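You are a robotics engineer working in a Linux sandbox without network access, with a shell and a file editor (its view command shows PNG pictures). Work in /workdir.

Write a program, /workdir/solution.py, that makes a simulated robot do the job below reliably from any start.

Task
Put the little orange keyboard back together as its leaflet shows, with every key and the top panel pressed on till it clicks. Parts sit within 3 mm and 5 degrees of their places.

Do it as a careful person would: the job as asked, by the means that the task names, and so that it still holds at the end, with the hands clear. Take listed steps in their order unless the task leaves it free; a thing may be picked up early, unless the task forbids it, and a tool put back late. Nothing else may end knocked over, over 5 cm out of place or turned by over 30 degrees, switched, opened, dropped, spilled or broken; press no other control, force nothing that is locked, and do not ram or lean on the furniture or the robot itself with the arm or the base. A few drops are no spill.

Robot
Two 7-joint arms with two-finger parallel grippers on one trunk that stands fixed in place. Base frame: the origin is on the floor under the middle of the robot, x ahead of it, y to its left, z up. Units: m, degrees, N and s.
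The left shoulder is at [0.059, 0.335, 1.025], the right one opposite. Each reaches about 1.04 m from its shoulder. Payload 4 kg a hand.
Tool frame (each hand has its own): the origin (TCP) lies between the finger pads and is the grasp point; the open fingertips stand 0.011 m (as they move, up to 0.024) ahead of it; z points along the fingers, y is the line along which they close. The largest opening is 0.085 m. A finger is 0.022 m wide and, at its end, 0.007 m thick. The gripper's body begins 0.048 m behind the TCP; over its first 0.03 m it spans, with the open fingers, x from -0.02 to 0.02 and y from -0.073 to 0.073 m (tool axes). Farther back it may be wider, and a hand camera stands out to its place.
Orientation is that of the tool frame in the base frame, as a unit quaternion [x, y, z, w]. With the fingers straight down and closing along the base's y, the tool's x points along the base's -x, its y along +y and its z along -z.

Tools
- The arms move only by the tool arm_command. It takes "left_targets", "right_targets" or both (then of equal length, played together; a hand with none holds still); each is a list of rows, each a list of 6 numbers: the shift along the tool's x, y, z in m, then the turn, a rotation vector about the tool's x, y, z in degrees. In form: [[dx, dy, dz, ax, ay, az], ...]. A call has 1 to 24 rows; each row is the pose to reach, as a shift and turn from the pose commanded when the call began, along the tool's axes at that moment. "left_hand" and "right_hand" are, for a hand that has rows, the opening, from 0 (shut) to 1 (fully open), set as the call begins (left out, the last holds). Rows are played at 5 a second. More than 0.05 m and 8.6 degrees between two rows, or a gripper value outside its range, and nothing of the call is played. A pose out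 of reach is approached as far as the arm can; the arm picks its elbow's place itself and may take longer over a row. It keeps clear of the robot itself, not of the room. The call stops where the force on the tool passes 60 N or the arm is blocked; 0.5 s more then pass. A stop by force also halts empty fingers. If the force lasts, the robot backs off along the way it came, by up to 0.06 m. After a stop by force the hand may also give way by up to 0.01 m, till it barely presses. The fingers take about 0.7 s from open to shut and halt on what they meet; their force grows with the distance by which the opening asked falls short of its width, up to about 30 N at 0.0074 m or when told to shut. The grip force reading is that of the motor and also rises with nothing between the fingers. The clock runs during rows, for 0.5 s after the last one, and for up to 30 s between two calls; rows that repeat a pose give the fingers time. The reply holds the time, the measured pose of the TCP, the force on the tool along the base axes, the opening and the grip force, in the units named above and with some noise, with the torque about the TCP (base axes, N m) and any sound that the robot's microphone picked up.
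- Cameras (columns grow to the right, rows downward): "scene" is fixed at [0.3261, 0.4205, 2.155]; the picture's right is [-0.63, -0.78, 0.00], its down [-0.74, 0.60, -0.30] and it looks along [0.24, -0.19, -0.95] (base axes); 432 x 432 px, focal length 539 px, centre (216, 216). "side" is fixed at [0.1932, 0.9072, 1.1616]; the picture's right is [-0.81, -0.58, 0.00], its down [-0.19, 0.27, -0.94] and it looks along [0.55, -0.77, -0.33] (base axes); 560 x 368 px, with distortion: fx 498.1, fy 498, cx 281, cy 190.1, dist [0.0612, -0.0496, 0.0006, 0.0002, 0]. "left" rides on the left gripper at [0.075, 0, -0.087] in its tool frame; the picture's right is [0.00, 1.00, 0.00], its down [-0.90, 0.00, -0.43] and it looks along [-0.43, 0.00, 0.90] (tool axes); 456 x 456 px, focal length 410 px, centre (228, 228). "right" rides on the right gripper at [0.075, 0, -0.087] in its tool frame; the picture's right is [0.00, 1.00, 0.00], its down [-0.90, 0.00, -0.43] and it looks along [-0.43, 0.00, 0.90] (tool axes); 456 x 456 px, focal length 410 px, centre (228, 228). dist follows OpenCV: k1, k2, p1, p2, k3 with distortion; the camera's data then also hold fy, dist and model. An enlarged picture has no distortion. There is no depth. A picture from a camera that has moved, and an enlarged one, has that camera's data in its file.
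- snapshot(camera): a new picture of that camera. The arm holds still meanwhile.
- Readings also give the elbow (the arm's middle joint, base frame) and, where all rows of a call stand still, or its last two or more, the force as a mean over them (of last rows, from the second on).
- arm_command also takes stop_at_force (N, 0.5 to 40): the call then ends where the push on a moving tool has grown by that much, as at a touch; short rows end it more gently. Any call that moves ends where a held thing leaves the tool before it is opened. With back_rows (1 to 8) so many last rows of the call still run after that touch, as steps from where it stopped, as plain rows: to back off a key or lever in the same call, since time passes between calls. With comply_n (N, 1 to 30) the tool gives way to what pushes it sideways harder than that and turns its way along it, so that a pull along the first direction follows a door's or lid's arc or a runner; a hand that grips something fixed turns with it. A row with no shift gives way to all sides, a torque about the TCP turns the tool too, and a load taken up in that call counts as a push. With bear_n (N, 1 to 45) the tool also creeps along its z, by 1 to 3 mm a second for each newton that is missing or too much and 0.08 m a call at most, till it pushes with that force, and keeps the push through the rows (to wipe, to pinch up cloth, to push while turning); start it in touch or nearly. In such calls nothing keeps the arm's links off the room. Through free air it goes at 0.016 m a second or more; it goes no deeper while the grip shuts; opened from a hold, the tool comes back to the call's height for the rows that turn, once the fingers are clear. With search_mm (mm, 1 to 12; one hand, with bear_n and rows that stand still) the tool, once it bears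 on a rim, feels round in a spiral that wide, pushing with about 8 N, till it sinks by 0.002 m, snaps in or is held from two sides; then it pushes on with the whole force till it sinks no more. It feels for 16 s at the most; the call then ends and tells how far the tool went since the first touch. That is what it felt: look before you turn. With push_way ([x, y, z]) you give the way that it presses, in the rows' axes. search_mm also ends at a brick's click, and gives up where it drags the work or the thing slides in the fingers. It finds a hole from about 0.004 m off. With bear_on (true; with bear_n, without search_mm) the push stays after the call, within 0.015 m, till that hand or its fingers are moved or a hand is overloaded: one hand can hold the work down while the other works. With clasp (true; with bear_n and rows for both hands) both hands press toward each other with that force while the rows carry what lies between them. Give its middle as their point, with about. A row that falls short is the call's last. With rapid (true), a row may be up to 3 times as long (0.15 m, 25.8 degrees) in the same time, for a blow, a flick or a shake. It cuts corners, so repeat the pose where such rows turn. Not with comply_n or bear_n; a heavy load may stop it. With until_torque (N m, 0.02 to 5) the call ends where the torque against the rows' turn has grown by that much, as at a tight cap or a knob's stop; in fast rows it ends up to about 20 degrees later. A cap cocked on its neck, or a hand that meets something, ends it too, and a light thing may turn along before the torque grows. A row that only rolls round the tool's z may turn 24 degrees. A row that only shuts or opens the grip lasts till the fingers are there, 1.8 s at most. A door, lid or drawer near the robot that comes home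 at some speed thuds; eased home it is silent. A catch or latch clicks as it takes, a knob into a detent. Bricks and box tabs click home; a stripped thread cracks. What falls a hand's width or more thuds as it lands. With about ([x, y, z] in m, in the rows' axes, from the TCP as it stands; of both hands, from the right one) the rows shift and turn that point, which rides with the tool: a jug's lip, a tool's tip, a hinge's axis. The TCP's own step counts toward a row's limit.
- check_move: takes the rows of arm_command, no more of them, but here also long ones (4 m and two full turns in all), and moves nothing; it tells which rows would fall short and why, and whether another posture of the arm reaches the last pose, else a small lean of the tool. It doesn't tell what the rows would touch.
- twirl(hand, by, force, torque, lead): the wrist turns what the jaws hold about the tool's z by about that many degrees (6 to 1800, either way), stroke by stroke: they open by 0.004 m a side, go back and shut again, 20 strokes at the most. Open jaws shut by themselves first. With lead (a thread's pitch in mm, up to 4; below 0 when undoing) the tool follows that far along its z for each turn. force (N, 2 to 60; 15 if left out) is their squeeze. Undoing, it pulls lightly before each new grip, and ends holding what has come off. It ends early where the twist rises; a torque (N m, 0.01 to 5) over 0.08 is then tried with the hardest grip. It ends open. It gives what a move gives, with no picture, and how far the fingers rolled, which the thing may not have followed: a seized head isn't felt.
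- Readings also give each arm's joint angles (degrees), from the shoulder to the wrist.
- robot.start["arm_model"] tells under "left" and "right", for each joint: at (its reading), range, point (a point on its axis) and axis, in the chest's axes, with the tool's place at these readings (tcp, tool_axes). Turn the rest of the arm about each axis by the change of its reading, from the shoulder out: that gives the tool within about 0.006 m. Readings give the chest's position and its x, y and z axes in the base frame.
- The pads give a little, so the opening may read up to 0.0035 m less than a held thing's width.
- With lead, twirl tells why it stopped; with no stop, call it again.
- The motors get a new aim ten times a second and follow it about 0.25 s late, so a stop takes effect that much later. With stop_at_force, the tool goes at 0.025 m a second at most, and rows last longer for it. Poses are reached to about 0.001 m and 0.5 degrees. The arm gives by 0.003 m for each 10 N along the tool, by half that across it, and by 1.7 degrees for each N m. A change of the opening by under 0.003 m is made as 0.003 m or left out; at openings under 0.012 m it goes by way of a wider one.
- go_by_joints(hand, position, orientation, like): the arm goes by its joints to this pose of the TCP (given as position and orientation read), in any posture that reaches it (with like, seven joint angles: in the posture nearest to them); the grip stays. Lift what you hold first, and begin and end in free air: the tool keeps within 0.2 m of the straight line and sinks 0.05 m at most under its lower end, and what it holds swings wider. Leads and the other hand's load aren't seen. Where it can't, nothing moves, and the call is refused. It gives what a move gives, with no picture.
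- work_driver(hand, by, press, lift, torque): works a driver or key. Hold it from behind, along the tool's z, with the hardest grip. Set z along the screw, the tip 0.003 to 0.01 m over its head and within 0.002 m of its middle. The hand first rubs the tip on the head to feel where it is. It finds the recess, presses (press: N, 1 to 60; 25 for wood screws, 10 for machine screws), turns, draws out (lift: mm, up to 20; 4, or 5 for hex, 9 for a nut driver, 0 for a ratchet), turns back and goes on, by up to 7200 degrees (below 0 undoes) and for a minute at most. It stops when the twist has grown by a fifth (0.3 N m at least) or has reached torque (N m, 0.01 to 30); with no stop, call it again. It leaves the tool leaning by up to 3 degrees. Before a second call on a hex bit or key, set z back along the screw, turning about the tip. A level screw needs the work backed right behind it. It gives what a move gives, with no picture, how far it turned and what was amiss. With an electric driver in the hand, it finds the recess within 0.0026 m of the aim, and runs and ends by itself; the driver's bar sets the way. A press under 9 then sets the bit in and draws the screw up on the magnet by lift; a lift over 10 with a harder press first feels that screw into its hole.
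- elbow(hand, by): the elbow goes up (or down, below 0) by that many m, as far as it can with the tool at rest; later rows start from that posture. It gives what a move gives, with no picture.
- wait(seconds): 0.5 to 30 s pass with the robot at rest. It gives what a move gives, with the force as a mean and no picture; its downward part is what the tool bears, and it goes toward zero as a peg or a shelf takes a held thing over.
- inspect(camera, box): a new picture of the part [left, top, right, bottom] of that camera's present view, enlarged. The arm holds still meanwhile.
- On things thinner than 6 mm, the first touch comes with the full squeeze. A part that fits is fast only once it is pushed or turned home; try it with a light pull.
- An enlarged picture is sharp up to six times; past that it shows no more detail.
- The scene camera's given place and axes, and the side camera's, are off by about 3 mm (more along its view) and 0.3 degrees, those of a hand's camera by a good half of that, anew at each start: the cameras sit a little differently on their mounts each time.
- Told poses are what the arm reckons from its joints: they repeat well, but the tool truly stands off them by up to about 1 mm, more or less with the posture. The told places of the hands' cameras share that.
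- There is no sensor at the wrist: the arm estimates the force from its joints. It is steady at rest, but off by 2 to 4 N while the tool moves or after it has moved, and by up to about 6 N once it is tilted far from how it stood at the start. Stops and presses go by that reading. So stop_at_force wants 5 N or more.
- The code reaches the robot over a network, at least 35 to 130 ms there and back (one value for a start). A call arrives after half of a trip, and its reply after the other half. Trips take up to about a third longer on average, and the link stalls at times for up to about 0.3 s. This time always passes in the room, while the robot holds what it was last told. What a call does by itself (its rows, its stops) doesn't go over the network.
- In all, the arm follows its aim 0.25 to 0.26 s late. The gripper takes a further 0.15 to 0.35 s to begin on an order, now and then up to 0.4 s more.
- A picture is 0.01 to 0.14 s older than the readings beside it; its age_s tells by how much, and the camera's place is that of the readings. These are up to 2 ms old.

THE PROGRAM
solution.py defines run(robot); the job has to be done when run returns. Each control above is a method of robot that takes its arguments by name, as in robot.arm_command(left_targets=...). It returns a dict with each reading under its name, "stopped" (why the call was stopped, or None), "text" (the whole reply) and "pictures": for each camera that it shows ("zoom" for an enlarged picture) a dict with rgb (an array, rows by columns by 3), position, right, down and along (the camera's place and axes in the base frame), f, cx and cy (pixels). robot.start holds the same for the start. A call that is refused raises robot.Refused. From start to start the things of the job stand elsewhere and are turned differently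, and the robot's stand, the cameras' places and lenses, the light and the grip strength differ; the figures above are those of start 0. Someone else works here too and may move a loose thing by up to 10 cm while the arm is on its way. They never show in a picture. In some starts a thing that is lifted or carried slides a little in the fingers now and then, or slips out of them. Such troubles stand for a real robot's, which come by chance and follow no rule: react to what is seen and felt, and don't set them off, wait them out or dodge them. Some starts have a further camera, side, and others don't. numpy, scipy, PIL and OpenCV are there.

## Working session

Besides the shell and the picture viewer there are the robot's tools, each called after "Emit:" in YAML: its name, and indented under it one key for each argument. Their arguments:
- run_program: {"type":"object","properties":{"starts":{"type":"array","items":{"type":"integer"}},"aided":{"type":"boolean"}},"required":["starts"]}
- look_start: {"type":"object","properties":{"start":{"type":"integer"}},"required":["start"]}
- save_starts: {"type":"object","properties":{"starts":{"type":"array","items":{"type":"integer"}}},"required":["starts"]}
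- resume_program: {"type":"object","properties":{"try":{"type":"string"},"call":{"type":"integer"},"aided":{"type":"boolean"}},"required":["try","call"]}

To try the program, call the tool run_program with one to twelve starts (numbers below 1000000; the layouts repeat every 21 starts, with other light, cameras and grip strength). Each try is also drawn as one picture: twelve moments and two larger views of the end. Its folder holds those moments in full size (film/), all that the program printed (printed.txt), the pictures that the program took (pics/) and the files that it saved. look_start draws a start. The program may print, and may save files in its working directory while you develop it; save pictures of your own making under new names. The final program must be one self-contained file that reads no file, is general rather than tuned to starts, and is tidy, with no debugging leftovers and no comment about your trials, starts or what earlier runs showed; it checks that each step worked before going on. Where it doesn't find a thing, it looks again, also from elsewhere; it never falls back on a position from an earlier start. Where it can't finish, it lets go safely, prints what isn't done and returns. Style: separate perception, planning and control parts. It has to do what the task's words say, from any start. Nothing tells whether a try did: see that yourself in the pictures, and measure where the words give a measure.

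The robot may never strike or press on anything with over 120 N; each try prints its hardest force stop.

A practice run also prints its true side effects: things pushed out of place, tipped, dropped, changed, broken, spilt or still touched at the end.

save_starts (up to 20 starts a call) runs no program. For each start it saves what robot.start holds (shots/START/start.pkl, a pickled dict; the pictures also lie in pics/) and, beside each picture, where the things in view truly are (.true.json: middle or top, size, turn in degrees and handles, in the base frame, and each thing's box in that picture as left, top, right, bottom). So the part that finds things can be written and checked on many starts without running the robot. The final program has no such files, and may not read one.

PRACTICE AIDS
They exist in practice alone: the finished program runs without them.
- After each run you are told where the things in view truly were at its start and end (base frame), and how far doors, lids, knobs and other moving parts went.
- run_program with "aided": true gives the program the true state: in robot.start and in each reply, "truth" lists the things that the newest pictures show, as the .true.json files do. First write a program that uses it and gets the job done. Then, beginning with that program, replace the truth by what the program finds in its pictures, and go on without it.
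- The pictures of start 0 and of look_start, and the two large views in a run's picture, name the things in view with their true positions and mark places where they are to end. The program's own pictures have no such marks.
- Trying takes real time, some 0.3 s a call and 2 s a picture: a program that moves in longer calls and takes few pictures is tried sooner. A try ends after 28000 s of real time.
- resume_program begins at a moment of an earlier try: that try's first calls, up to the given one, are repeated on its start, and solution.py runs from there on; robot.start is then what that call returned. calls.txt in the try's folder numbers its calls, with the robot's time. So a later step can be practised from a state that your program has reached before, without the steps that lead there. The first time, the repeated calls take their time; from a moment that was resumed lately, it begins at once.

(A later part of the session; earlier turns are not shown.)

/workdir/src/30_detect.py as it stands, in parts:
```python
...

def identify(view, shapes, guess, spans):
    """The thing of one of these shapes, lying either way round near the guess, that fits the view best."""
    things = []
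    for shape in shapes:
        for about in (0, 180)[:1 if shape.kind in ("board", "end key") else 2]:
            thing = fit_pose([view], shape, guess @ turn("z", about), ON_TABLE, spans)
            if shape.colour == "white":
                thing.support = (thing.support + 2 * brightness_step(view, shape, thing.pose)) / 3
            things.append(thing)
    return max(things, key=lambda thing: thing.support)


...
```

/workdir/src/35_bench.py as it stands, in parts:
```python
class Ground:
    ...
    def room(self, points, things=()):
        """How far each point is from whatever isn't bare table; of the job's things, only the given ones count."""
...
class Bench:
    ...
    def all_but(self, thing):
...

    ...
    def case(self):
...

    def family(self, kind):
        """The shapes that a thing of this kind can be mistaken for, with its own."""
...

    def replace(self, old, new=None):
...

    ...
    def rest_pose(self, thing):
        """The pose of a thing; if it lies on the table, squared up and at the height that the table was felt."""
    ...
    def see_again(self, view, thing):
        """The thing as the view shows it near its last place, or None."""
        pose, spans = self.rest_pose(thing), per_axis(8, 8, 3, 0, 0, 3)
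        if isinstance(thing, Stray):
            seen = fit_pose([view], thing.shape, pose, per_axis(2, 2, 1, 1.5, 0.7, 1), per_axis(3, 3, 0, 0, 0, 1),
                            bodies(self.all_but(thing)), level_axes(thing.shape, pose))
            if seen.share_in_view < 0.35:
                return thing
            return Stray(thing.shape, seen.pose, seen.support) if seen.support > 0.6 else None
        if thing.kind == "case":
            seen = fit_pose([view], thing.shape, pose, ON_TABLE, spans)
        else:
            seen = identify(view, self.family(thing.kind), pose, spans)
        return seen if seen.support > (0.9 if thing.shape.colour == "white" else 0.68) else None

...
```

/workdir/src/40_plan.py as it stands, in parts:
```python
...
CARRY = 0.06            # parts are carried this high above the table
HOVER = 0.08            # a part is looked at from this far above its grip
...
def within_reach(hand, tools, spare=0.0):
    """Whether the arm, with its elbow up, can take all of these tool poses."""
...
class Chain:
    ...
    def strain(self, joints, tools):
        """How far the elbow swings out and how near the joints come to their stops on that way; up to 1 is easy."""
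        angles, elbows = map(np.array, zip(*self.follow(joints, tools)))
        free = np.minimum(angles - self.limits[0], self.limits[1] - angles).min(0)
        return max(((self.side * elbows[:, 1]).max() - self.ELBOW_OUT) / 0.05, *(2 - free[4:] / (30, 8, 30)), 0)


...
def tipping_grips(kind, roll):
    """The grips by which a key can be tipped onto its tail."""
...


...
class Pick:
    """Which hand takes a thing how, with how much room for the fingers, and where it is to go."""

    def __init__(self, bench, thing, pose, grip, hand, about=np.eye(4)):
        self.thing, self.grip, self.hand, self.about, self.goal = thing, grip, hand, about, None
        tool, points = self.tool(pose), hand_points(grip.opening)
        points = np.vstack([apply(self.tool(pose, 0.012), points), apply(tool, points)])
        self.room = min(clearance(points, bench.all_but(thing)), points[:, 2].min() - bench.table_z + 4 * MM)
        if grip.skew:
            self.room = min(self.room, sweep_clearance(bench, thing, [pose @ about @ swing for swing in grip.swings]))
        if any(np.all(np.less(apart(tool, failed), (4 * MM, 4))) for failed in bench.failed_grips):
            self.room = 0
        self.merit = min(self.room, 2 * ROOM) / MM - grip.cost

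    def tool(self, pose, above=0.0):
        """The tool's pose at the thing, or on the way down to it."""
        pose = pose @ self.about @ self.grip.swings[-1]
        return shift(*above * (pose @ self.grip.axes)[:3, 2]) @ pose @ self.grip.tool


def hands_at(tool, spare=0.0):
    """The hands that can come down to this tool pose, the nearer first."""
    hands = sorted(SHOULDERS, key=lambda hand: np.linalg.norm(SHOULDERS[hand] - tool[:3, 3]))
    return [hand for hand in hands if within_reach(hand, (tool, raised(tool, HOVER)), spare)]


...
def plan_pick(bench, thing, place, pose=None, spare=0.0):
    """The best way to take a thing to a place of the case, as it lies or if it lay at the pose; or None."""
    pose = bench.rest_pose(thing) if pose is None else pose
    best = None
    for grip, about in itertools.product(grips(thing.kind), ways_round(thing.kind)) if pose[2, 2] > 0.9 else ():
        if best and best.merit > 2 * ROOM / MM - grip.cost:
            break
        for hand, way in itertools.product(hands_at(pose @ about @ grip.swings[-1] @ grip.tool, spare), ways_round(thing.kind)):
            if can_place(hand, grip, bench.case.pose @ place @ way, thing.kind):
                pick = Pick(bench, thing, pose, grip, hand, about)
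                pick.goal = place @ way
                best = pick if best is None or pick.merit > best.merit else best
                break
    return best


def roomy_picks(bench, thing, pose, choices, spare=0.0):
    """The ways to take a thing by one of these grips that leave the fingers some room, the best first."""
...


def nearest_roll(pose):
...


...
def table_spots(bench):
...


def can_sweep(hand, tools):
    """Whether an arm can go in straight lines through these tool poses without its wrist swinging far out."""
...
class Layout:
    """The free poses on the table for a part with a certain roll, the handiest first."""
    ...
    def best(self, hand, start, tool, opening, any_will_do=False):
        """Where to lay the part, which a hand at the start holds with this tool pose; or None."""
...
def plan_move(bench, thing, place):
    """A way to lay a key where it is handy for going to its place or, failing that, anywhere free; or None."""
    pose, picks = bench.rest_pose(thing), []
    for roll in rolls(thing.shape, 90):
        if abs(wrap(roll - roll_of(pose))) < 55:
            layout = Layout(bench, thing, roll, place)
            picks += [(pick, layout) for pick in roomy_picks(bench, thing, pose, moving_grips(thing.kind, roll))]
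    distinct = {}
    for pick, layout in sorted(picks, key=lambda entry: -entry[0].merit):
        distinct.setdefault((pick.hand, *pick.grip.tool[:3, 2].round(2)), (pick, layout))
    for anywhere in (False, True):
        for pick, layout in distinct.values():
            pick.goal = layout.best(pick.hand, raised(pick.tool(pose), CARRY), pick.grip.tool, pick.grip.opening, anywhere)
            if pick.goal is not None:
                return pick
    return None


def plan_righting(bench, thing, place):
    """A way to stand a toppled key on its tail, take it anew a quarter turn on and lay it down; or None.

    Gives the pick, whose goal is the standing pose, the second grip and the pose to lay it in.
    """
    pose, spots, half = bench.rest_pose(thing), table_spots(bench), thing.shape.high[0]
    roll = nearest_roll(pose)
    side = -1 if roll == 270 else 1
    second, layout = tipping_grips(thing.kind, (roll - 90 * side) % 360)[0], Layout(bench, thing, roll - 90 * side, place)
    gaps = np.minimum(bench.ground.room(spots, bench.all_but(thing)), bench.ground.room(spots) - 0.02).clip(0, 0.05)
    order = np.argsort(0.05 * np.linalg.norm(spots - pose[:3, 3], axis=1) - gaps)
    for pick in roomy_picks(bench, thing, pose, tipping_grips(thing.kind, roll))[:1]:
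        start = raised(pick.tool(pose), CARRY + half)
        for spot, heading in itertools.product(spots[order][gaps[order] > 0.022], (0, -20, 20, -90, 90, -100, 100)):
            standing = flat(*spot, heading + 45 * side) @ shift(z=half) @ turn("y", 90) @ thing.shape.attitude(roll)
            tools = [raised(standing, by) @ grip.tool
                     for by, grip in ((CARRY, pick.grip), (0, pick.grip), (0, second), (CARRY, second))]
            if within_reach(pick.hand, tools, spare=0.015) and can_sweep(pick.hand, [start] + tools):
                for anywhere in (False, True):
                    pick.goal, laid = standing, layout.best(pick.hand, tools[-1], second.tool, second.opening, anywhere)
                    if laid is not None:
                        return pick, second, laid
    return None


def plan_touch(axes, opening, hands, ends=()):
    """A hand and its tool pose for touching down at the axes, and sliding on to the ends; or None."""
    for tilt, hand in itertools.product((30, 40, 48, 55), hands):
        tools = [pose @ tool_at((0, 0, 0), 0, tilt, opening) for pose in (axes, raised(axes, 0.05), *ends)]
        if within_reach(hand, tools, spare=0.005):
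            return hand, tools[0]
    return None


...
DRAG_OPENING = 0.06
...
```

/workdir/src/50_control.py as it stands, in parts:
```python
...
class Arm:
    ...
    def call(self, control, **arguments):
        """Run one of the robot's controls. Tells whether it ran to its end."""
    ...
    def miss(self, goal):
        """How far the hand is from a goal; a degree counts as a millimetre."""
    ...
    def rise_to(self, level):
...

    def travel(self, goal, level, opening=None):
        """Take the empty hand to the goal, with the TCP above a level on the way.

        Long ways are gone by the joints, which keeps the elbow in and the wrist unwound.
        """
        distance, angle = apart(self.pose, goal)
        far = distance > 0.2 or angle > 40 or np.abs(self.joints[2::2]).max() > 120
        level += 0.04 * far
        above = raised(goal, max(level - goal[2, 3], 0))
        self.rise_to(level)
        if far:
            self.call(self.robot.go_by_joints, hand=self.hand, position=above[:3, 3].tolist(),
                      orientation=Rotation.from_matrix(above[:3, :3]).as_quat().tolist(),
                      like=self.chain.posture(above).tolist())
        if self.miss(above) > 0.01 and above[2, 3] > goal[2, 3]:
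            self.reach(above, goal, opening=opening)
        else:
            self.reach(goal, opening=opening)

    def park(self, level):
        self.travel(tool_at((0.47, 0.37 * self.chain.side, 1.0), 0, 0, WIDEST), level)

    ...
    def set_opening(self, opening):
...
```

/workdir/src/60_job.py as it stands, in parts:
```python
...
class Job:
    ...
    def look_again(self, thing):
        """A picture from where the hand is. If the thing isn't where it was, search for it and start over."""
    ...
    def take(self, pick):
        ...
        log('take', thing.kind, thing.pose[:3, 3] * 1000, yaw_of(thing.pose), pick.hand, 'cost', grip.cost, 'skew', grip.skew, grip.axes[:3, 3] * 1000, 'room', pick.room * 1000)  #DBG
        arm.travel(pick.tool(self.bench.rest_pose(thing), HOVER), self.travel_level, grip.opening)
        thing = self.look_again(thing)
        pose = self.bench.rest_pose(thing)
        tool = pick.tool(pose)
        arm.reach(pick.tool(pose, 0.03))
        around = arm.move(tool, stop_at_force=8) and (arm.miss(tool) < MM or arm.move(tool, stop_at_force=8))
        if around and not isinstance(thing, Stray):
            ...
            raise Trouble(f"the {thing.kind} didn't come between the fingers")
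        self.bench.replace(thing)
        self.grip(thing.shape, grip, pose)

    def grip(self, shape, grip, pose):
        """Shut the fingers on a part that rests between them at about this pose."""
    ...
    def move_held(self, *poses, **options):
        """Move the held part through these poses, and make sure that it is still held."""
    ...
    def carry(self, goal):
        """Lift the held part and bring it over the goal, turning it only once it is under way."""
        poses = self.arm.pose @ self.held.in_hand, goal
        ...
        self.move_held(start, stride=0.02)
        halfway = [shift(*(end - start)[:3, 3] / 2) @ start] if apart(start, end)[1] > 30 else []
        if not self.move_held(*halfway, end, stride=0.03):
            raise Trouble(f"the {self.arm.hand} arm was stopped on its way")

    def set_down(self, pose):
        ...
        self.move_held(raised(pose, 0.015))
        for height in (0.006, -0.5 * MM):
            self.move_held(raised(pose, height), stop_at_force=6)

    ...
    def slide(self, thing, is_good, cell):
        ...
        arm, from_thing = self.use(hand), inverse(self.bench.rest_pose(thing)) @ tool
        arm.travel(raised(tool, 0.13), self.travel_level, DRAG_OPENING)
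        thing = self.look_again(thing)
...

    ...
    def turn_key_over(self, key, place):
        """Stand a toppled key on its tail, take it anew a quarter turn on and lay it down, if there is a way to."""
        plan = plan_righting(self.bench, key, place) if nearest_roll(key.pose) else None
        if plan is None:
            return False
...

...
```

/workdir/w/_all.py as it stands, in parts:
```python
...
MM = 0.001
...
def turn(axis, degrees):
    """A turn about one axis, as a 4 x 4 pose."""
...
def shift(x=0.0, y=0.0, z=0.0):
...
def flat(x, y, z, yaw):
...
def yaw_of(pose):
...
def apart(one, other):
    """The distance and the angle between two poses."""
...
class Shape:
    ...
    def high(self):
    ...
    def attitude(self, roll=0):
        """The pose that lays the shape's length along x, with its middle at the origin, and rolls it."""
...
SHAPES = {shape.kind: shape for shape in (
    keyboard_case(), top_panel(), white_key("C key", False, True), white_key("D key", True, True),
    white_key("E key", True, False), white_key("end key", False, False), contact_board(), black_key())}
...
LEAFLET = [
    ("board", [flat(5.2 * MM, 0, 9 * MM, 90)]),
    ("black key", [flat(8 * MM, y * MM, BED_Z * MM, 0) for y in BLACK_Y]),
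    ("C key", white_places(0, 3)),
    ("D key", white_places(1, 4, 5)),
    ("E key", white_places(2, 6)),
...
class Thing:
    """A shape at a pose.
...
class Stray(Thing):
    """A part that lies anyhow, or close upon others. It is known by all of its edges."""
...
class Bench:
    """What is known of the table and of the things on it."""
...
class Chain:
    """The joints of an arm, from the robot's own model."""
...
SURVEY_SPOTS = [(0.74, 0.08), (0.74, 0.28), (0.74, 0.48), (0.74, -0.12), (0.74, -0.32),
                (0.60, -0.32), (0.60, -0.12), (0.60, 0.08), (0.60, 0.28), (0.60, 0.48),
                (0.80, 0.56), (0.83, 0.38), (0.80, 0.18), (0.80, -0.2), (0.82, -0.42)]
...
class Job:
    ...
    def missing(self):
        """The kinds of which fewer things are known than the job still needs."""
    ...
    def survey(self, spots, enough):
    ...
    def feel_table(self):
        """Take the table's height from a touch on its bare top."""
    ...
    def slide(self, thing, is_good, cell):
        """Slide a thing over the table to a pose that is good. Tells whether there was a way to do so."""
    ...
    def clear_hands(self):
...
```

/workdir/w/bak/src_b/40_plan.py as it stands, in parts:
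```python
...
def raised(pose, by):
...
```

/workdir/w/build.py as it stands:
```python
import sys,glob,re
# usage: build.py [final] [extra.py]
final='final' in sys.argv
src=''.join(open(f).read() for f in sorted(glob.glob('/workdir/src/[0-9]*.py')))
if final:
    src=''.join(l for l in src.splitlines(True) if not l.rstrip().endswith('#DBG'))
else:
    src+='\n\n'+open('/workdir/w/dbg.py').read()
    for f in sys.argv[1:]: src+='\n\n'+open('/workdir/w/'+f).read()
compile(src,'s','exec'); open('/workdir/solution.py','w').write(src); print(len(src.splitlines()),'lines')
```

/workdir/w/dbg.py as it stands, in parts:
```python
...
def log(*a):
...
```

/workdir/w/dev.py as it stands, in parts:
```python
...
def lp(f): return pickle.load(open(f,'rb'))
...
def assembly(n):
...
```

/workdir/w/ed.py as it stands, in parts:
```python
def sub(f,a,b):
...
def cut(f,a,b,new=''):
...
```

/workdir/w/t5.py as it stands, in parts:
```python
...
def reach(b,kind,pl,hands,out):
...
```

View /workdir/w/a.png

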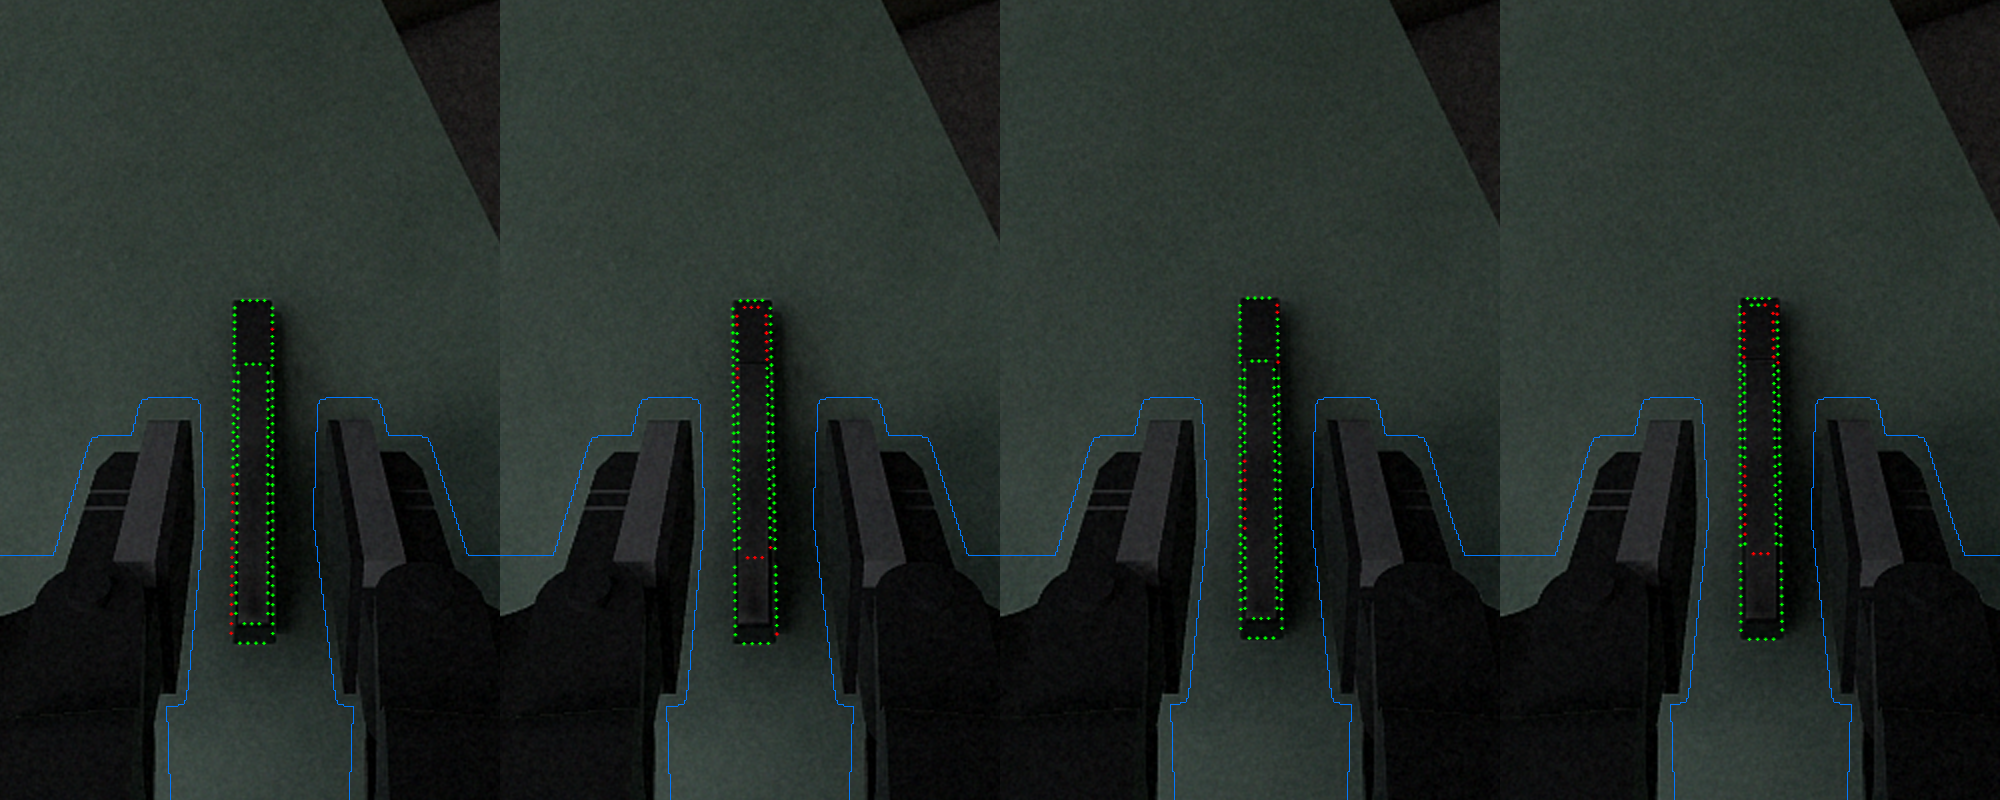

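```bash
cd /workdir && python3 - <<'E'
import sys; sys.path.insert(0,'w')
from ed import *
# heading preference
sub('src/30_detect.py','''def identify(view, shapes, guess, spans):
    """The thing of one of these shapes, lying either way round near the guess, that fits the view best."""
    things = []''','''def identify(view, shapes, guess, spans, trust=0.0):
    """The thing of one of these shapes, lying either way round near the guess, that fits the view best.

    The other way round than the guess, it has to fit better by the trust.
    """
    scored = []''')
sub('src/30_detect.py','''            things.append(thing)
    return max(things, key=lambda thing: thing.support)''','''            scored.append((thing.support - trust * (about > 0), thing))
    return max(scored, key=lambda entry: entry[0])[1]''')
sub('src/35_bench.py','identify(view, self.family(thing.kind), pose, spans)','identify(view, self.family(thing.kind), pose, spans, trust=0.06)')
# chain
sub('src/40_plan.py','''        return max(((self.side * elbows[:, 1]).max() - self.ELBOW_OUT) / 0.05, *(2 - free[4:] / (30, 8, 30)), 0)
''','''        return max(((self.side * elbows[:, 1]).max() - self.ELBOW_OUT) / 0.05, *(2 - free[4:] / (25, 6, 25)), 0.5)

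    def easiest(self, postures, tools):
        """The least strain with which one of these postures goes on through tool poses, and that posture."""
        return min(((self.strain(joints, tools), joints) for joints in postures), default=(np.inf, None),
                   key=lambda entry: entry[0] + np.abs(entry[1][2::2]) @ (0.006, 0.001, 0.001))
''')
cut('src/50_control.py','    def travel(self','    def park(','''    def travel(self, goal, level, opening=None, onward=()):
        """Take the empty hand to the goal, with the TCP above a level on the way.

        Long ways are gone by the joints; so are short ones if the arm needs another posture for the onward poses.
        """
        def above(level):
            return raised(goal, max(level - goal[2, 3], 0))

        distance, angle = apart(self.pose, goal)
        way = [above(level), goal, *onward]
        strain = np.inf if distance > 0.2 or angle > 40 else self.chain.strain(self.joints, way)
        if strain > 1:
            least, posture = self.chain.easiest(self.chain.postures(above(level + 0.04)), way)
            log('      posture', self.hand, strain, least, posture)  #DBG
            if least < strain - 0.3:
                way[0] = above(level + 0.04)
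                self.rise_to(level + 0.04)
                self.call(self.robot.go_by_joints, hand=self.hand, position=way[0][:3, 3].tolist(),
                          orientation=Rotation.from_matrix(way[0][:3, :3]).as_quat().tolist(), like=posture.tolist())
        self.rise_to(level)
        if self.miss(way[0]) > 0.01 and way[0][2, 3] > goal[2, 3]:
            self.reach(way[0], goal, opening=opening)
        else:
            self.reach(goal, opening=opening)

''')
sub('src/40_plan.py','''    """Which hand takes a thing how, with how much room for the fingers, and where it is to go."""

    def __init__(self, bench, thing, pose, grip, hand, about=np.eye(4)):
        self.thing, self.grip, self.hand, self.about, self.goal = thing, grip, hand, about, None
''','''    """Which hand takes a thing how, and with how much room for the fingers.

    goal is where the thing is to go, and onward are the tool's poses from the lift on.
    """

    def __init__(self, bench, thing, pose, grip, hand, about=np.eye(4)):
        self.thing, self.grip, self.hand, self.about = thing, grip, hand, about
        self.goal, self.onward = None, []
''')
sub('src/40_plan.py','''                pick.goal = place @ way
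''','''                pick.goal = place @ way
                pick.onward = carrying(pick.tool(pose), bench.case.pose @ pick.goal @ grip.tool)
''')
sub('src/40_plan.py','''            if pick.goal is not None:
                return pick
''','''            if pick.goal is not None:
                pick.onward = carrying(pick.tool(pose), pick.goal @ pick.grip.tool)
                return pick
''')
sub('src/40_plan.py','''def hands_at(tool''','''def way_over(start, end):
    """The poses by which a held part goes from one to the other; it is turned only once it is under way."""
    return [shift(*(end - start)[:3, 3] / 2) @ start] * int(apart(start, end)[1] > 30) + [end]


def carrying(start, end, lift=CARRY):
    """About the tool's poses as it carries a part from one to the other, lifting it by that much."""
    return [raised(start, lift), *way_over(raised(start, lift), raised(end, CARRY)), end]


def hands_at(tool''')
cut('src/40_plan.py','def plan_righting(','def plan_touch(','''def ways_to_right(bench, pick, roll, place):
    """For each heading, a way to stand a toppled key on its tail, take it anew a quarter turn on and lay it down.

    Each is the standing pose, the second grip, the pose to lay it in and the tool's poses.
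    """
    thing, spots, side = pick.thing, table_spots(bench), -1 if roll == 270 else 1
    pose, half = bench.rest_pose(thing), thing.shape.high[0]
    second, layout = tipping_grips(thing.kind, (roll - 90 * side) % 360)[0], Layout(bench, thing, roll - 90 * side, place)
    gaps = np.minimum(bench.ground.room(spots, bench.all_but(thing)), bench.ground.room(spots) - 0.02).clip(0, 0.05)
    order = np.argsort(0.05 * np.linalg.norm(spots - pose[:3, 3], axis=1) - gaps)
    for anywhere, heading in itertools.product((False, True), (0, -20, 20, -45, 45, -90, 90)):
        for spot in spots[order][gaps[order] > 0.022]:
            standing = flat(*spot, heading + 45 * side) @ shift(z=half) @ turn("y", 90) @ thing.shape.attitude(roll)
            tools = carrying(pick.tool(pose), standing @ pick.grip.tool, CARRY + half) + [standing @ second.tool]
            over = raised(tools[-1], CARRY)
            if within_reach(pick.hand, tools[-3:] + [over], spare=0.015) and can_sweep(pick.hand, tools):
                laid = layout.best(pick.hand, over, second.tool, second.opening, anywhere)
                if laid is not None:
                    yield standing, second, laid, tools + carrying(tools[-1], laid @ second.tool)
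                break


def plan_righting(bench, thing, place, chains):
    """A way to turn a toppled key by a quarter that is easy on the arm; or None.

    Gives the pick, whose goal is the standing pose, the second grip and the pose to lay it in.
    """
    pose = bench.rest_pose(thing)
    roll = nearest_roll(pose)
    for pick in roomy_picks(bench, thing, pose, tipping_grips(thing.kind, roll))[:1]:
        chain, tool = chains[pick.hand], pick.tool(pose)
        postures = chain.postures(pick.tool(pose, HOVER))
        for pick.goal, second, laid, pick.onward in ways_to_right(bench, pick, roll, place):
            if chain.easiest(postures, [tool, *pick.onward])[0] < 1.6:
                return pick, second, laid
    return None


''')
sub('src/60_job.py','''        arm.travel(pick.tool(self.bench.rest_pose(thing), HOVER), self.travel_level, grip.opening)
        thing = self.look_again(thing)
''','''        pose = self.bench.rest_pose(thing)
        arm.travel(pick.tool(pose, HOVER), self.travel_level, grip.opening, [pick.tool(pose), *pick.onward])
        thing = self.look_again(thing)
''')
sub('src/60_job.py','''        self.bench.replace(thing)
        self.grip(thing.shape, grip, pose)''','''        for opening in (grip.width, grip.opening) * (abs(grip.skew) // 15):     # swing it into line bit by bit
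            arm.set_opening(opening)
        self.bench.replace(thing)
        self.grip(thing.shape, grip, pose)''')
sub('src/60_job.py','''        halfway = [shift(*(end - start)[:3, 3] / 2) @ start] if apart(start, end)[1] > 30 else []
        if not self.move_held(*halfway, end, stride=0.03):''','''        if not self.move_held(*way_over(start, end), stride=0.03):''')
sub('src/60_job.py','''"""Lift the held part and bring it over the goal, turning it only once it is under way."""''','''"""Lift the held part and bring it over the goal."""''')
sub('src/60_job.py','for height in (0.006, -0.5 * MM):','for height in (0.006, 0, -0.5 * MM):')
sub('src/60_job.py','''        plan = plan_righting(self.bench, key, place) if nearest_roll(key.pose) else None
''','''        chains = {hand: arm.chain for hand, arm in self.arms.items()}
        plan = plan_righting(self.bench, key, place, chains) if nearest_roll(key.pose) else None
''')
sub('src/60_job.py','''        arm.travel(raised(tool, 0.13), self.travel_level, DRAG_OPENING)''','''        arm.travel(raised(tool, 0.13), self.travel_level, DRAG_OPENING, [tool, shift(*sum(legs)) @ tool])''')
E
cat w/t20.py; cd w; OMP_NUM_THREADS=1 python3 t5.py
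```

```text
from dev import *
import dev, multiprocessing as mp
cv2.setNumThreads(1)
def one(run):
    out=[]; strays=[]; ims=[]
    dev.log=lambda *a: out.append(' '.join(map(str,a))) if 'doubt' in a[0] else None
    for f in sorted(glob.glob('../runs/%s/drop*.pkl'%run),key=lambda f:int(f.split('drop')[1][:-4])):
        d=lp(f); views=[lvc(run,n) for n in d['views']]
        b=Bench(); b.table_z=d['table']; b.assembly=assembly(d['done'])
        b.things=[Thing(b.assembly if k=='case' else SHAPES[k],p) for k,p in d['things']]
        for n in range(1,6): b.ground.add(lvc(run,n),b.table_z,b.things+first) if (first:=[Thing(SHAPES[k],p) for k,p in lp(sorted(glob.glob('../runs/%s/drop*.pkl'%run))[0])['things']]) else 0
        b.things+=strays
        h=[lp('../runs/%s/v%03d.pkl'%(run,n))['hand'] for n in d['views']]; views=[v for v,x in zip(views,h) if x==max(h,key=h.count)]
        t0=time.time(); before=list(b.things); n0=len(before)
        b.sort_out(views,[(d['kind'],[d['at']])])
        for v in views: b.ground.add(v,b.table_z,b.things)
        out.append('== %s %d %s: %d -> %d things  %.1fs'%(run,d['views'][0],d['kind'],n0,len(b.things),time.time()-t0))
        s=b.things[-1]; strays=[t for t in b.things if not any(k==t.kind and apart(p,t.pose)[0]<0.01 for k,p in d['things'])]
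        out.append('   %s %s ypr %s sup %.2f table %s'%(type(s).__name__,s.pose[:3,3]*1000,np.array([yaw_of(s.pose),pitch_of(s.pose),roll_of(s.pose)]),s.support,b.lies_on_table(s)))
        place=dict(LEAFLET)[s.kind][-1]; t0=time.time()
        p=plan_pick(b,s,place); out.append('   pick %s %.1fs'%(p and (p.hand,round(p.room*1000,1)),time.time()-t0)); t0=time.time()
        if nearest_roll(s.pose):
            r=plan_righting(b,s,place); out.append('   right %s %.1fs'%(r and (r[0].hand,round(r[0].room*1000,1),r[0].goal[:3,3],r[2][:3,3],round(yaw_of(r[2])),round(roll_of(r[2]))),time.time()-t0)); t0=time.time()
        m=plan_move(b,s,place); out.append('   move %s %.1fs'%(m and (m.hand,round(m.room*1000,1),m.grip.axes[:3,3]*1000,m.goal[:3,3],round(yaw_of(m.goal)),round(roll_of(m.goal))),time.time()-t0))
        pickle.dump((b.table_z,b.ground.open,d['done'],[(type(t).__name__,t.kind,t.pose) for t in b.things]),open('bench_%s_%d.pkl'%(run,d['views'][0]),'wb'))
        im=draw(views[0],[(s.shape,s.pose)],2,bodies(b.all_but(s))); c=(views[0].project(s.pose[:3,3])*2).astype(int); c=c.clip((140,240),(912-140,912-240))
        ims.append(im[c[1]-240:c[1]+240,c[0]-140:c[0]+140])
    return out,ims
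if __name__=='__main__':
    with mp.Pool(2) as p: R=p.map(one,sys.argv[1:])
    ims=[]
    for o,i in R: print('\n'.join(o)); ims+=i
    while len(ims)%6: ims.append(ims[0]*0)
    cv2.imwrite('a.png',np.vstack([np.hstack(ims[i:i+6]) for i in range(0,len(ims),6)]))
0 16 case [0.67 0.09] 5 board [0.87 0.38] ('left', -30, -0.02, 8.1) keys [2.71 4.64 4.66] panel False ('right', [[-0.0, -20.0], [-100.0, -0.0]]) 0.3s
1 16 case [0.71 0.08] 1 board [0.83 0.37] ('left', -20, -0.038, 6.6) keys [2.03 5.08 5.11] CASE panel [[-24.0, 0.0]] panel False ('right', [[-60.0, 40.0]]) 0.3s
2 16 case [0.7  0.09] 3 board [0.86 0.37] ('left', -20, -0.02, 7.8) keys [4.09 5.19 5.37] CASE panel [[-16.0, 0.0]] panel False ('right', [[-120.0, 0.0]]) 0.2s
3 16 case [0.7 0.1] -2 board [0.84 0.32] ('left', -25, -0.02, 7.9) keys [5.83 6.26 6.4 ] panel False ('right', [[-100.0, 20.0]]) 0.2s
4 16 case [0.69 0.08] 3 board [0.85 0.33] ('left', 25, -0.02, 7.9) keys [1.69 7.93 8.03] panel False ('right', [[-120.0, 0.0]]) 0.3s
5 16 case [0.73 0.08] -1 board [0.86 0.25] ('left', 20, -0.02, 7.8) keys [2.03 2.03 2.03] CASE panel [[-24.0, 0.0]] panel False ('right', [[-100.0, 60.0]]) 0.4s
6 16 case [0.68 0.1 ] -7 board [0.83 0.37] ('left', -25, -0.02, 7.9) keys [4.9  5.34 5.64] panel False ('right', [[-100.0, 0.0]]) 0.2s
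7 16 case [0.69 0.08] -2 board [0.83 0.32] ('left', -35, -0.02, 8.3) keys [3.75 5.11 5.11] panel False ('right', [[-100.0, 0.0]]) 0.2s
8 16 case [0.73 0.11] 1 board [0.89 0.38] ('left', 30, -0.02, 8.1) keys [2.03 2.03 5.51] CASE panel [[-48.0, 0.0]] panel False ('right', [[-120.0, 20.0]]) 0.5s
9 16 case [0.69 0.1 ] 8 board [0.85 0.36] ('left', -10, -0.02, 7.6) keys [2.03 4.09 5.13] CASE panel [[-40.0, -8.0]] panel False ('right', [[-100.0, 20.0]]) 0.4s
10 16 case [0.69 0.09] -5 board [0.87 0.3 ] ('left', 10, -0.02, 7.6) keys [2.03 4.09 4.44] panel False ('right', [[-0.0, -120.0], [-100.0, -0.0]]) 0.4s
11 16 case [0.72 0.11] -3 board [0.86 0.32] ('left', 30, -0.02, 8.1) keys [2.03 6.75 7.17] CASE panel [[-16.0, 0.0]] panel False ('right', [[-140.0, 0.0]]) 0.3s
12 16 case [0.72 0.1 ] -5 board [0.88 0.35] ('left', -40, -0.02, 8.7) keys [2.03 4.35 5.95] panel False ('right', [[-80.0, 0.0]]) 0.3s
13 16 case [0.69 0.09] -6 board [0.85 0.24] ('left', 30, -0.02, 8.1) keys [-0.63  2.03  3.89] panel False ('right', [[-100.0, 0.0]]) 0.4s
14 16 case [0.7  0.08] 0 board [0.84 0.34] ('left', -15, -0.02, 7.7) keys [-2.22  4.09  4.72] panel False ('right', [[-100.0, 0.0]]) 0.3s
15 16 case [0.67 0.09] -11 board [0.84 0.31] ('left', 20, -0.02, 7.4) keys [-1000.       5.       5.02] panel False ('right', [[-100.0, 0.0]]) 0.2s
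16 16 case [0.73 0.09] 4 board [0.93 0.35] ('left', -40, -0.02, 8.7) keys [ 2.03  2.03 11.41] CASE panel [[-48.0, -16.0]] panel False ('right', [[-100.0, 0.0]]) 0.4s
17 16 case [0.67 0.09] 4 board [0.86 0.37] ('left', -25, -0.02, 7.9) keys [4.47 5.82 5.99] panel True ('right', [[-20.0, 0.0]]) 0.1s
18 16 case [0.69 0.1 ] -6 board [0.87 0.3 ] ('left', -40, -0.02, 8.7) keys [4.85 5.05 6.36] panel False ('right', [[-140.0, 0.0]]) 0.2s
19 16 case [0.73 0.09] -11 CASE board [[-8.0, 0.0]] board [0.83 0.37] ('left', -20, -0.02, 7.8) keys [-1000.       3.14     3.14] panel False ('right', [[-120.0, 0.0]]) 0.3s
```

```bash
cd /workdir && cat > w/e8.py <<'E'
def run(robot):
    job = Job(robot)
    for arm in job.arms.values(): arm.park(job.travel_level)
    job.survey(SURVEY_SPOTS, lambda: not job.missing()); job.feel_table()
    x = job.bench.case.pose[0, 3]
    print(job.slide(job.bench.case, lambda pose: pose[0, 3] < x - 0.075, 8 * MM), job.bench.case.pose[0, 3] - x)
    job.clear_hands()
E
python3 w/build.py e8.py; cd w; ls bench_*.pkl | wc -l; cat > t26.py <<'E'
from dev import *
import multiprocessing as mp
st=lp('../shots/0/start.pkl'); C={h:Chain(st,h) for h in ('left','right')}
def one(f):
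    z,op,done,T=lp(f); b=Bench(); b.table_z=z; b.ground.open=op; b.assembly=assembly(done)
    b.things=[Stray(SHAPES[k].all_round,p) if c=='Stray' else Thing(b.assembly if k=='case' else SHAPES[k],p) for c,k,p in T]
    s=b.things[-1]
    if not s.shape.is_key or not nearest_roll(s.pose): return
    place=dict(LEAFLET)[s.kind][-1]; t0=time.time()
    r=plan_righting(b,s,place,C); t1=time.time()-t0
    if r:
        c=C[r[0].hand]; P=b.rest_pose(s); e=c.easiest(c.postures(r[0].tool(P,HOVER)),[r[0].tool(P),*r[0].onward])
    print(f,s.kind,s.pose[:2,3],round(yaw_of(s.pose)),nearest_roll(s.pose),r and (r[0].hand,r[0].goal[:2,3],round(yaw_of(r[0].goal@r[0].grip.tool)),r[2][:2,3],round(yaw_of(r[2])),round(float(e[0]),2),e[1].round()),'%.1fs'%t1,flush=True)
with mp.Pool(2) as p: p.map(one,sorted(glob.glob('bench_*.pkl')))
E
OMP_NUM_THREADS=1 python3 t26.py
```

```text
2223 lines
16
bench_028_start10_34.pkl black key [0.7  0.11] -16 90 None 0.4s
bench_028_start10_40.pkl black key [ 0.68 -0.06] -12 270 None 0.4s
bench_028_start12_35.pkl black key [ 0.68 -0.1 ] -3 270 None 0.1s
bench_028_start12_47.pkl C key [ 0.7  -0.02] -8 90 None 0.2s
bench_028_start10_49.pkl E key [0.66 0.23] -9 270 ('left', array([0.59, 0.41]), -135, array([0.68, 0.36]), 0, 1.43, array([ 36.,  45.,  40., 134.,  23., -51., -35.])) 0.9s
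bench_028_start1_26.pkl black key [0.69 0.08] -21 270 ('left', array([0.55, 0.29]), -45, array([ 0.58, -0.08]), 0, 0.97, array([ 20.,  42.,   0., 116.,   0., -33.,   0.])) 0.8s
bench_028_start10_55.pkl E key [ 0.71 -0.1 ] -5 270 ('right', array([ 0.59, -0.41]), 45, array([ 0.84, -0.2 ]), 0, 0.5, array([ 38.,  44.,   0., 111., -63., -37.,  29.])) 1.8s
bench_028_start6_45.pkl black key [ 0.72 -0.15] 1 270 None 0.1s
bench_028_start6_39.pkl black key [0.68 0.04] -2 270 ('left', array([0.57, 0.37]), -25, array([0.84, 0.  ]), 0, 0.53, array([ 40.,  48.,   0., 111., -50., -48.,  20.])) 1.4s
```

Emit:
run_program:
  starts: [16]

```text
start 16: the program ran to its end; ended at 100 s after 46 calls; force stops 0; side effects: none; picture: runs/031_start16/film.png
truly, at the start (base frame, m): keyboard case middle [0.727, 0.09, 0.764], turned -86.0 degrees; contact board middle [0.932, 0.347, 0.745], turned -99.0 degrees; black key middle [0.83, 0.476, 0.753], turned -91.0 degrees; black key middle [0.631, 0.523, 0.753], turned -85.0 degrees; black key middle [0.721, -0.287, 0.753], turned -87.0 degrees; black key middle [0.592, -0.263, 0.753], turned -92.0 degrees; black key middle [0.581, -0.389, 0.753], turned -105.0 degrees; white key middle [0.653, -0.128, 0.748], turned -95.0 degrees; white key middle [0.714, 0.241, 0.748], turned -90.0 degrees; white key middle [0.708, 0.359, 0.748], turned -91.0 degrees; white key middle [0.609, 0.4, 0.748], turned -90.0 degrees; white key middle [0.652, -0.068, 0.748], turned -88.0 degrees; white key middle [0.713, -0.222, 0.748], turned -85.0 degrees; white key middle [0.711, -0.172, 0.748], turned -90.0 degrees; white key middle [0.664, 0.299, 0.748], turned -94.0 degrees; top panel middle [0.844, -0.162, 0.749], turned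 -92.0 degrees
truly, at the end (base frame, m): keyboard case middle [0.664, 0.074, 0.764], turned -79.0 degrees; contact board middle [0.932, 0.347, 0.745], turned -99.0 degrees; black key middle [0.83, 0.476, 0.753], turned -91.0 degrees; black key middle [0.631, 0.523, 0.753], turned -85.0 degrees; black key middle [0.721, -0.287, 0.753], turned -87.0 degrees; black key middle [0.592, -0.263, 0.753], turned -92.0 degrees; black key middle [0.581, -0.389, 0.753], turned -105.0 degrees; white key middle [0.653, -0.128, 0.748], turned -95.0 degrees; white key middle [0.714, 0.241, 0.748], turned -90.0 degrees; white key middle [0.708, 0.359, 0.748], turned -91.0 degrees; white key middle [0.609, 0.4, 0.748], turned -90.0 degrees; white key middle [0.652, -0.068, 0.748], turned -88.0 degrees; white key middle [0.713, -0.222, 0.748], turned -85.0 degrees; white key middle [0.711, -0.172, 0.748], turned -90.0 degrees; white key middle [0.664, 0.299, 0.748], turned -94.0 degrees; top panel middle [0.844, -0.162, 0.749], turned -92.0 degrees
8       !! 89.300 stopped in row 3 (left hand): the held thing left the tool; the commanded pose is now the measured one
True -0.06268134570293549
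```

```bash
cd /workdir && python3 w/build.py && rm -rf w/bak/src_e && cp -r src w/bak/src_e
```

```text
2214 lines
```

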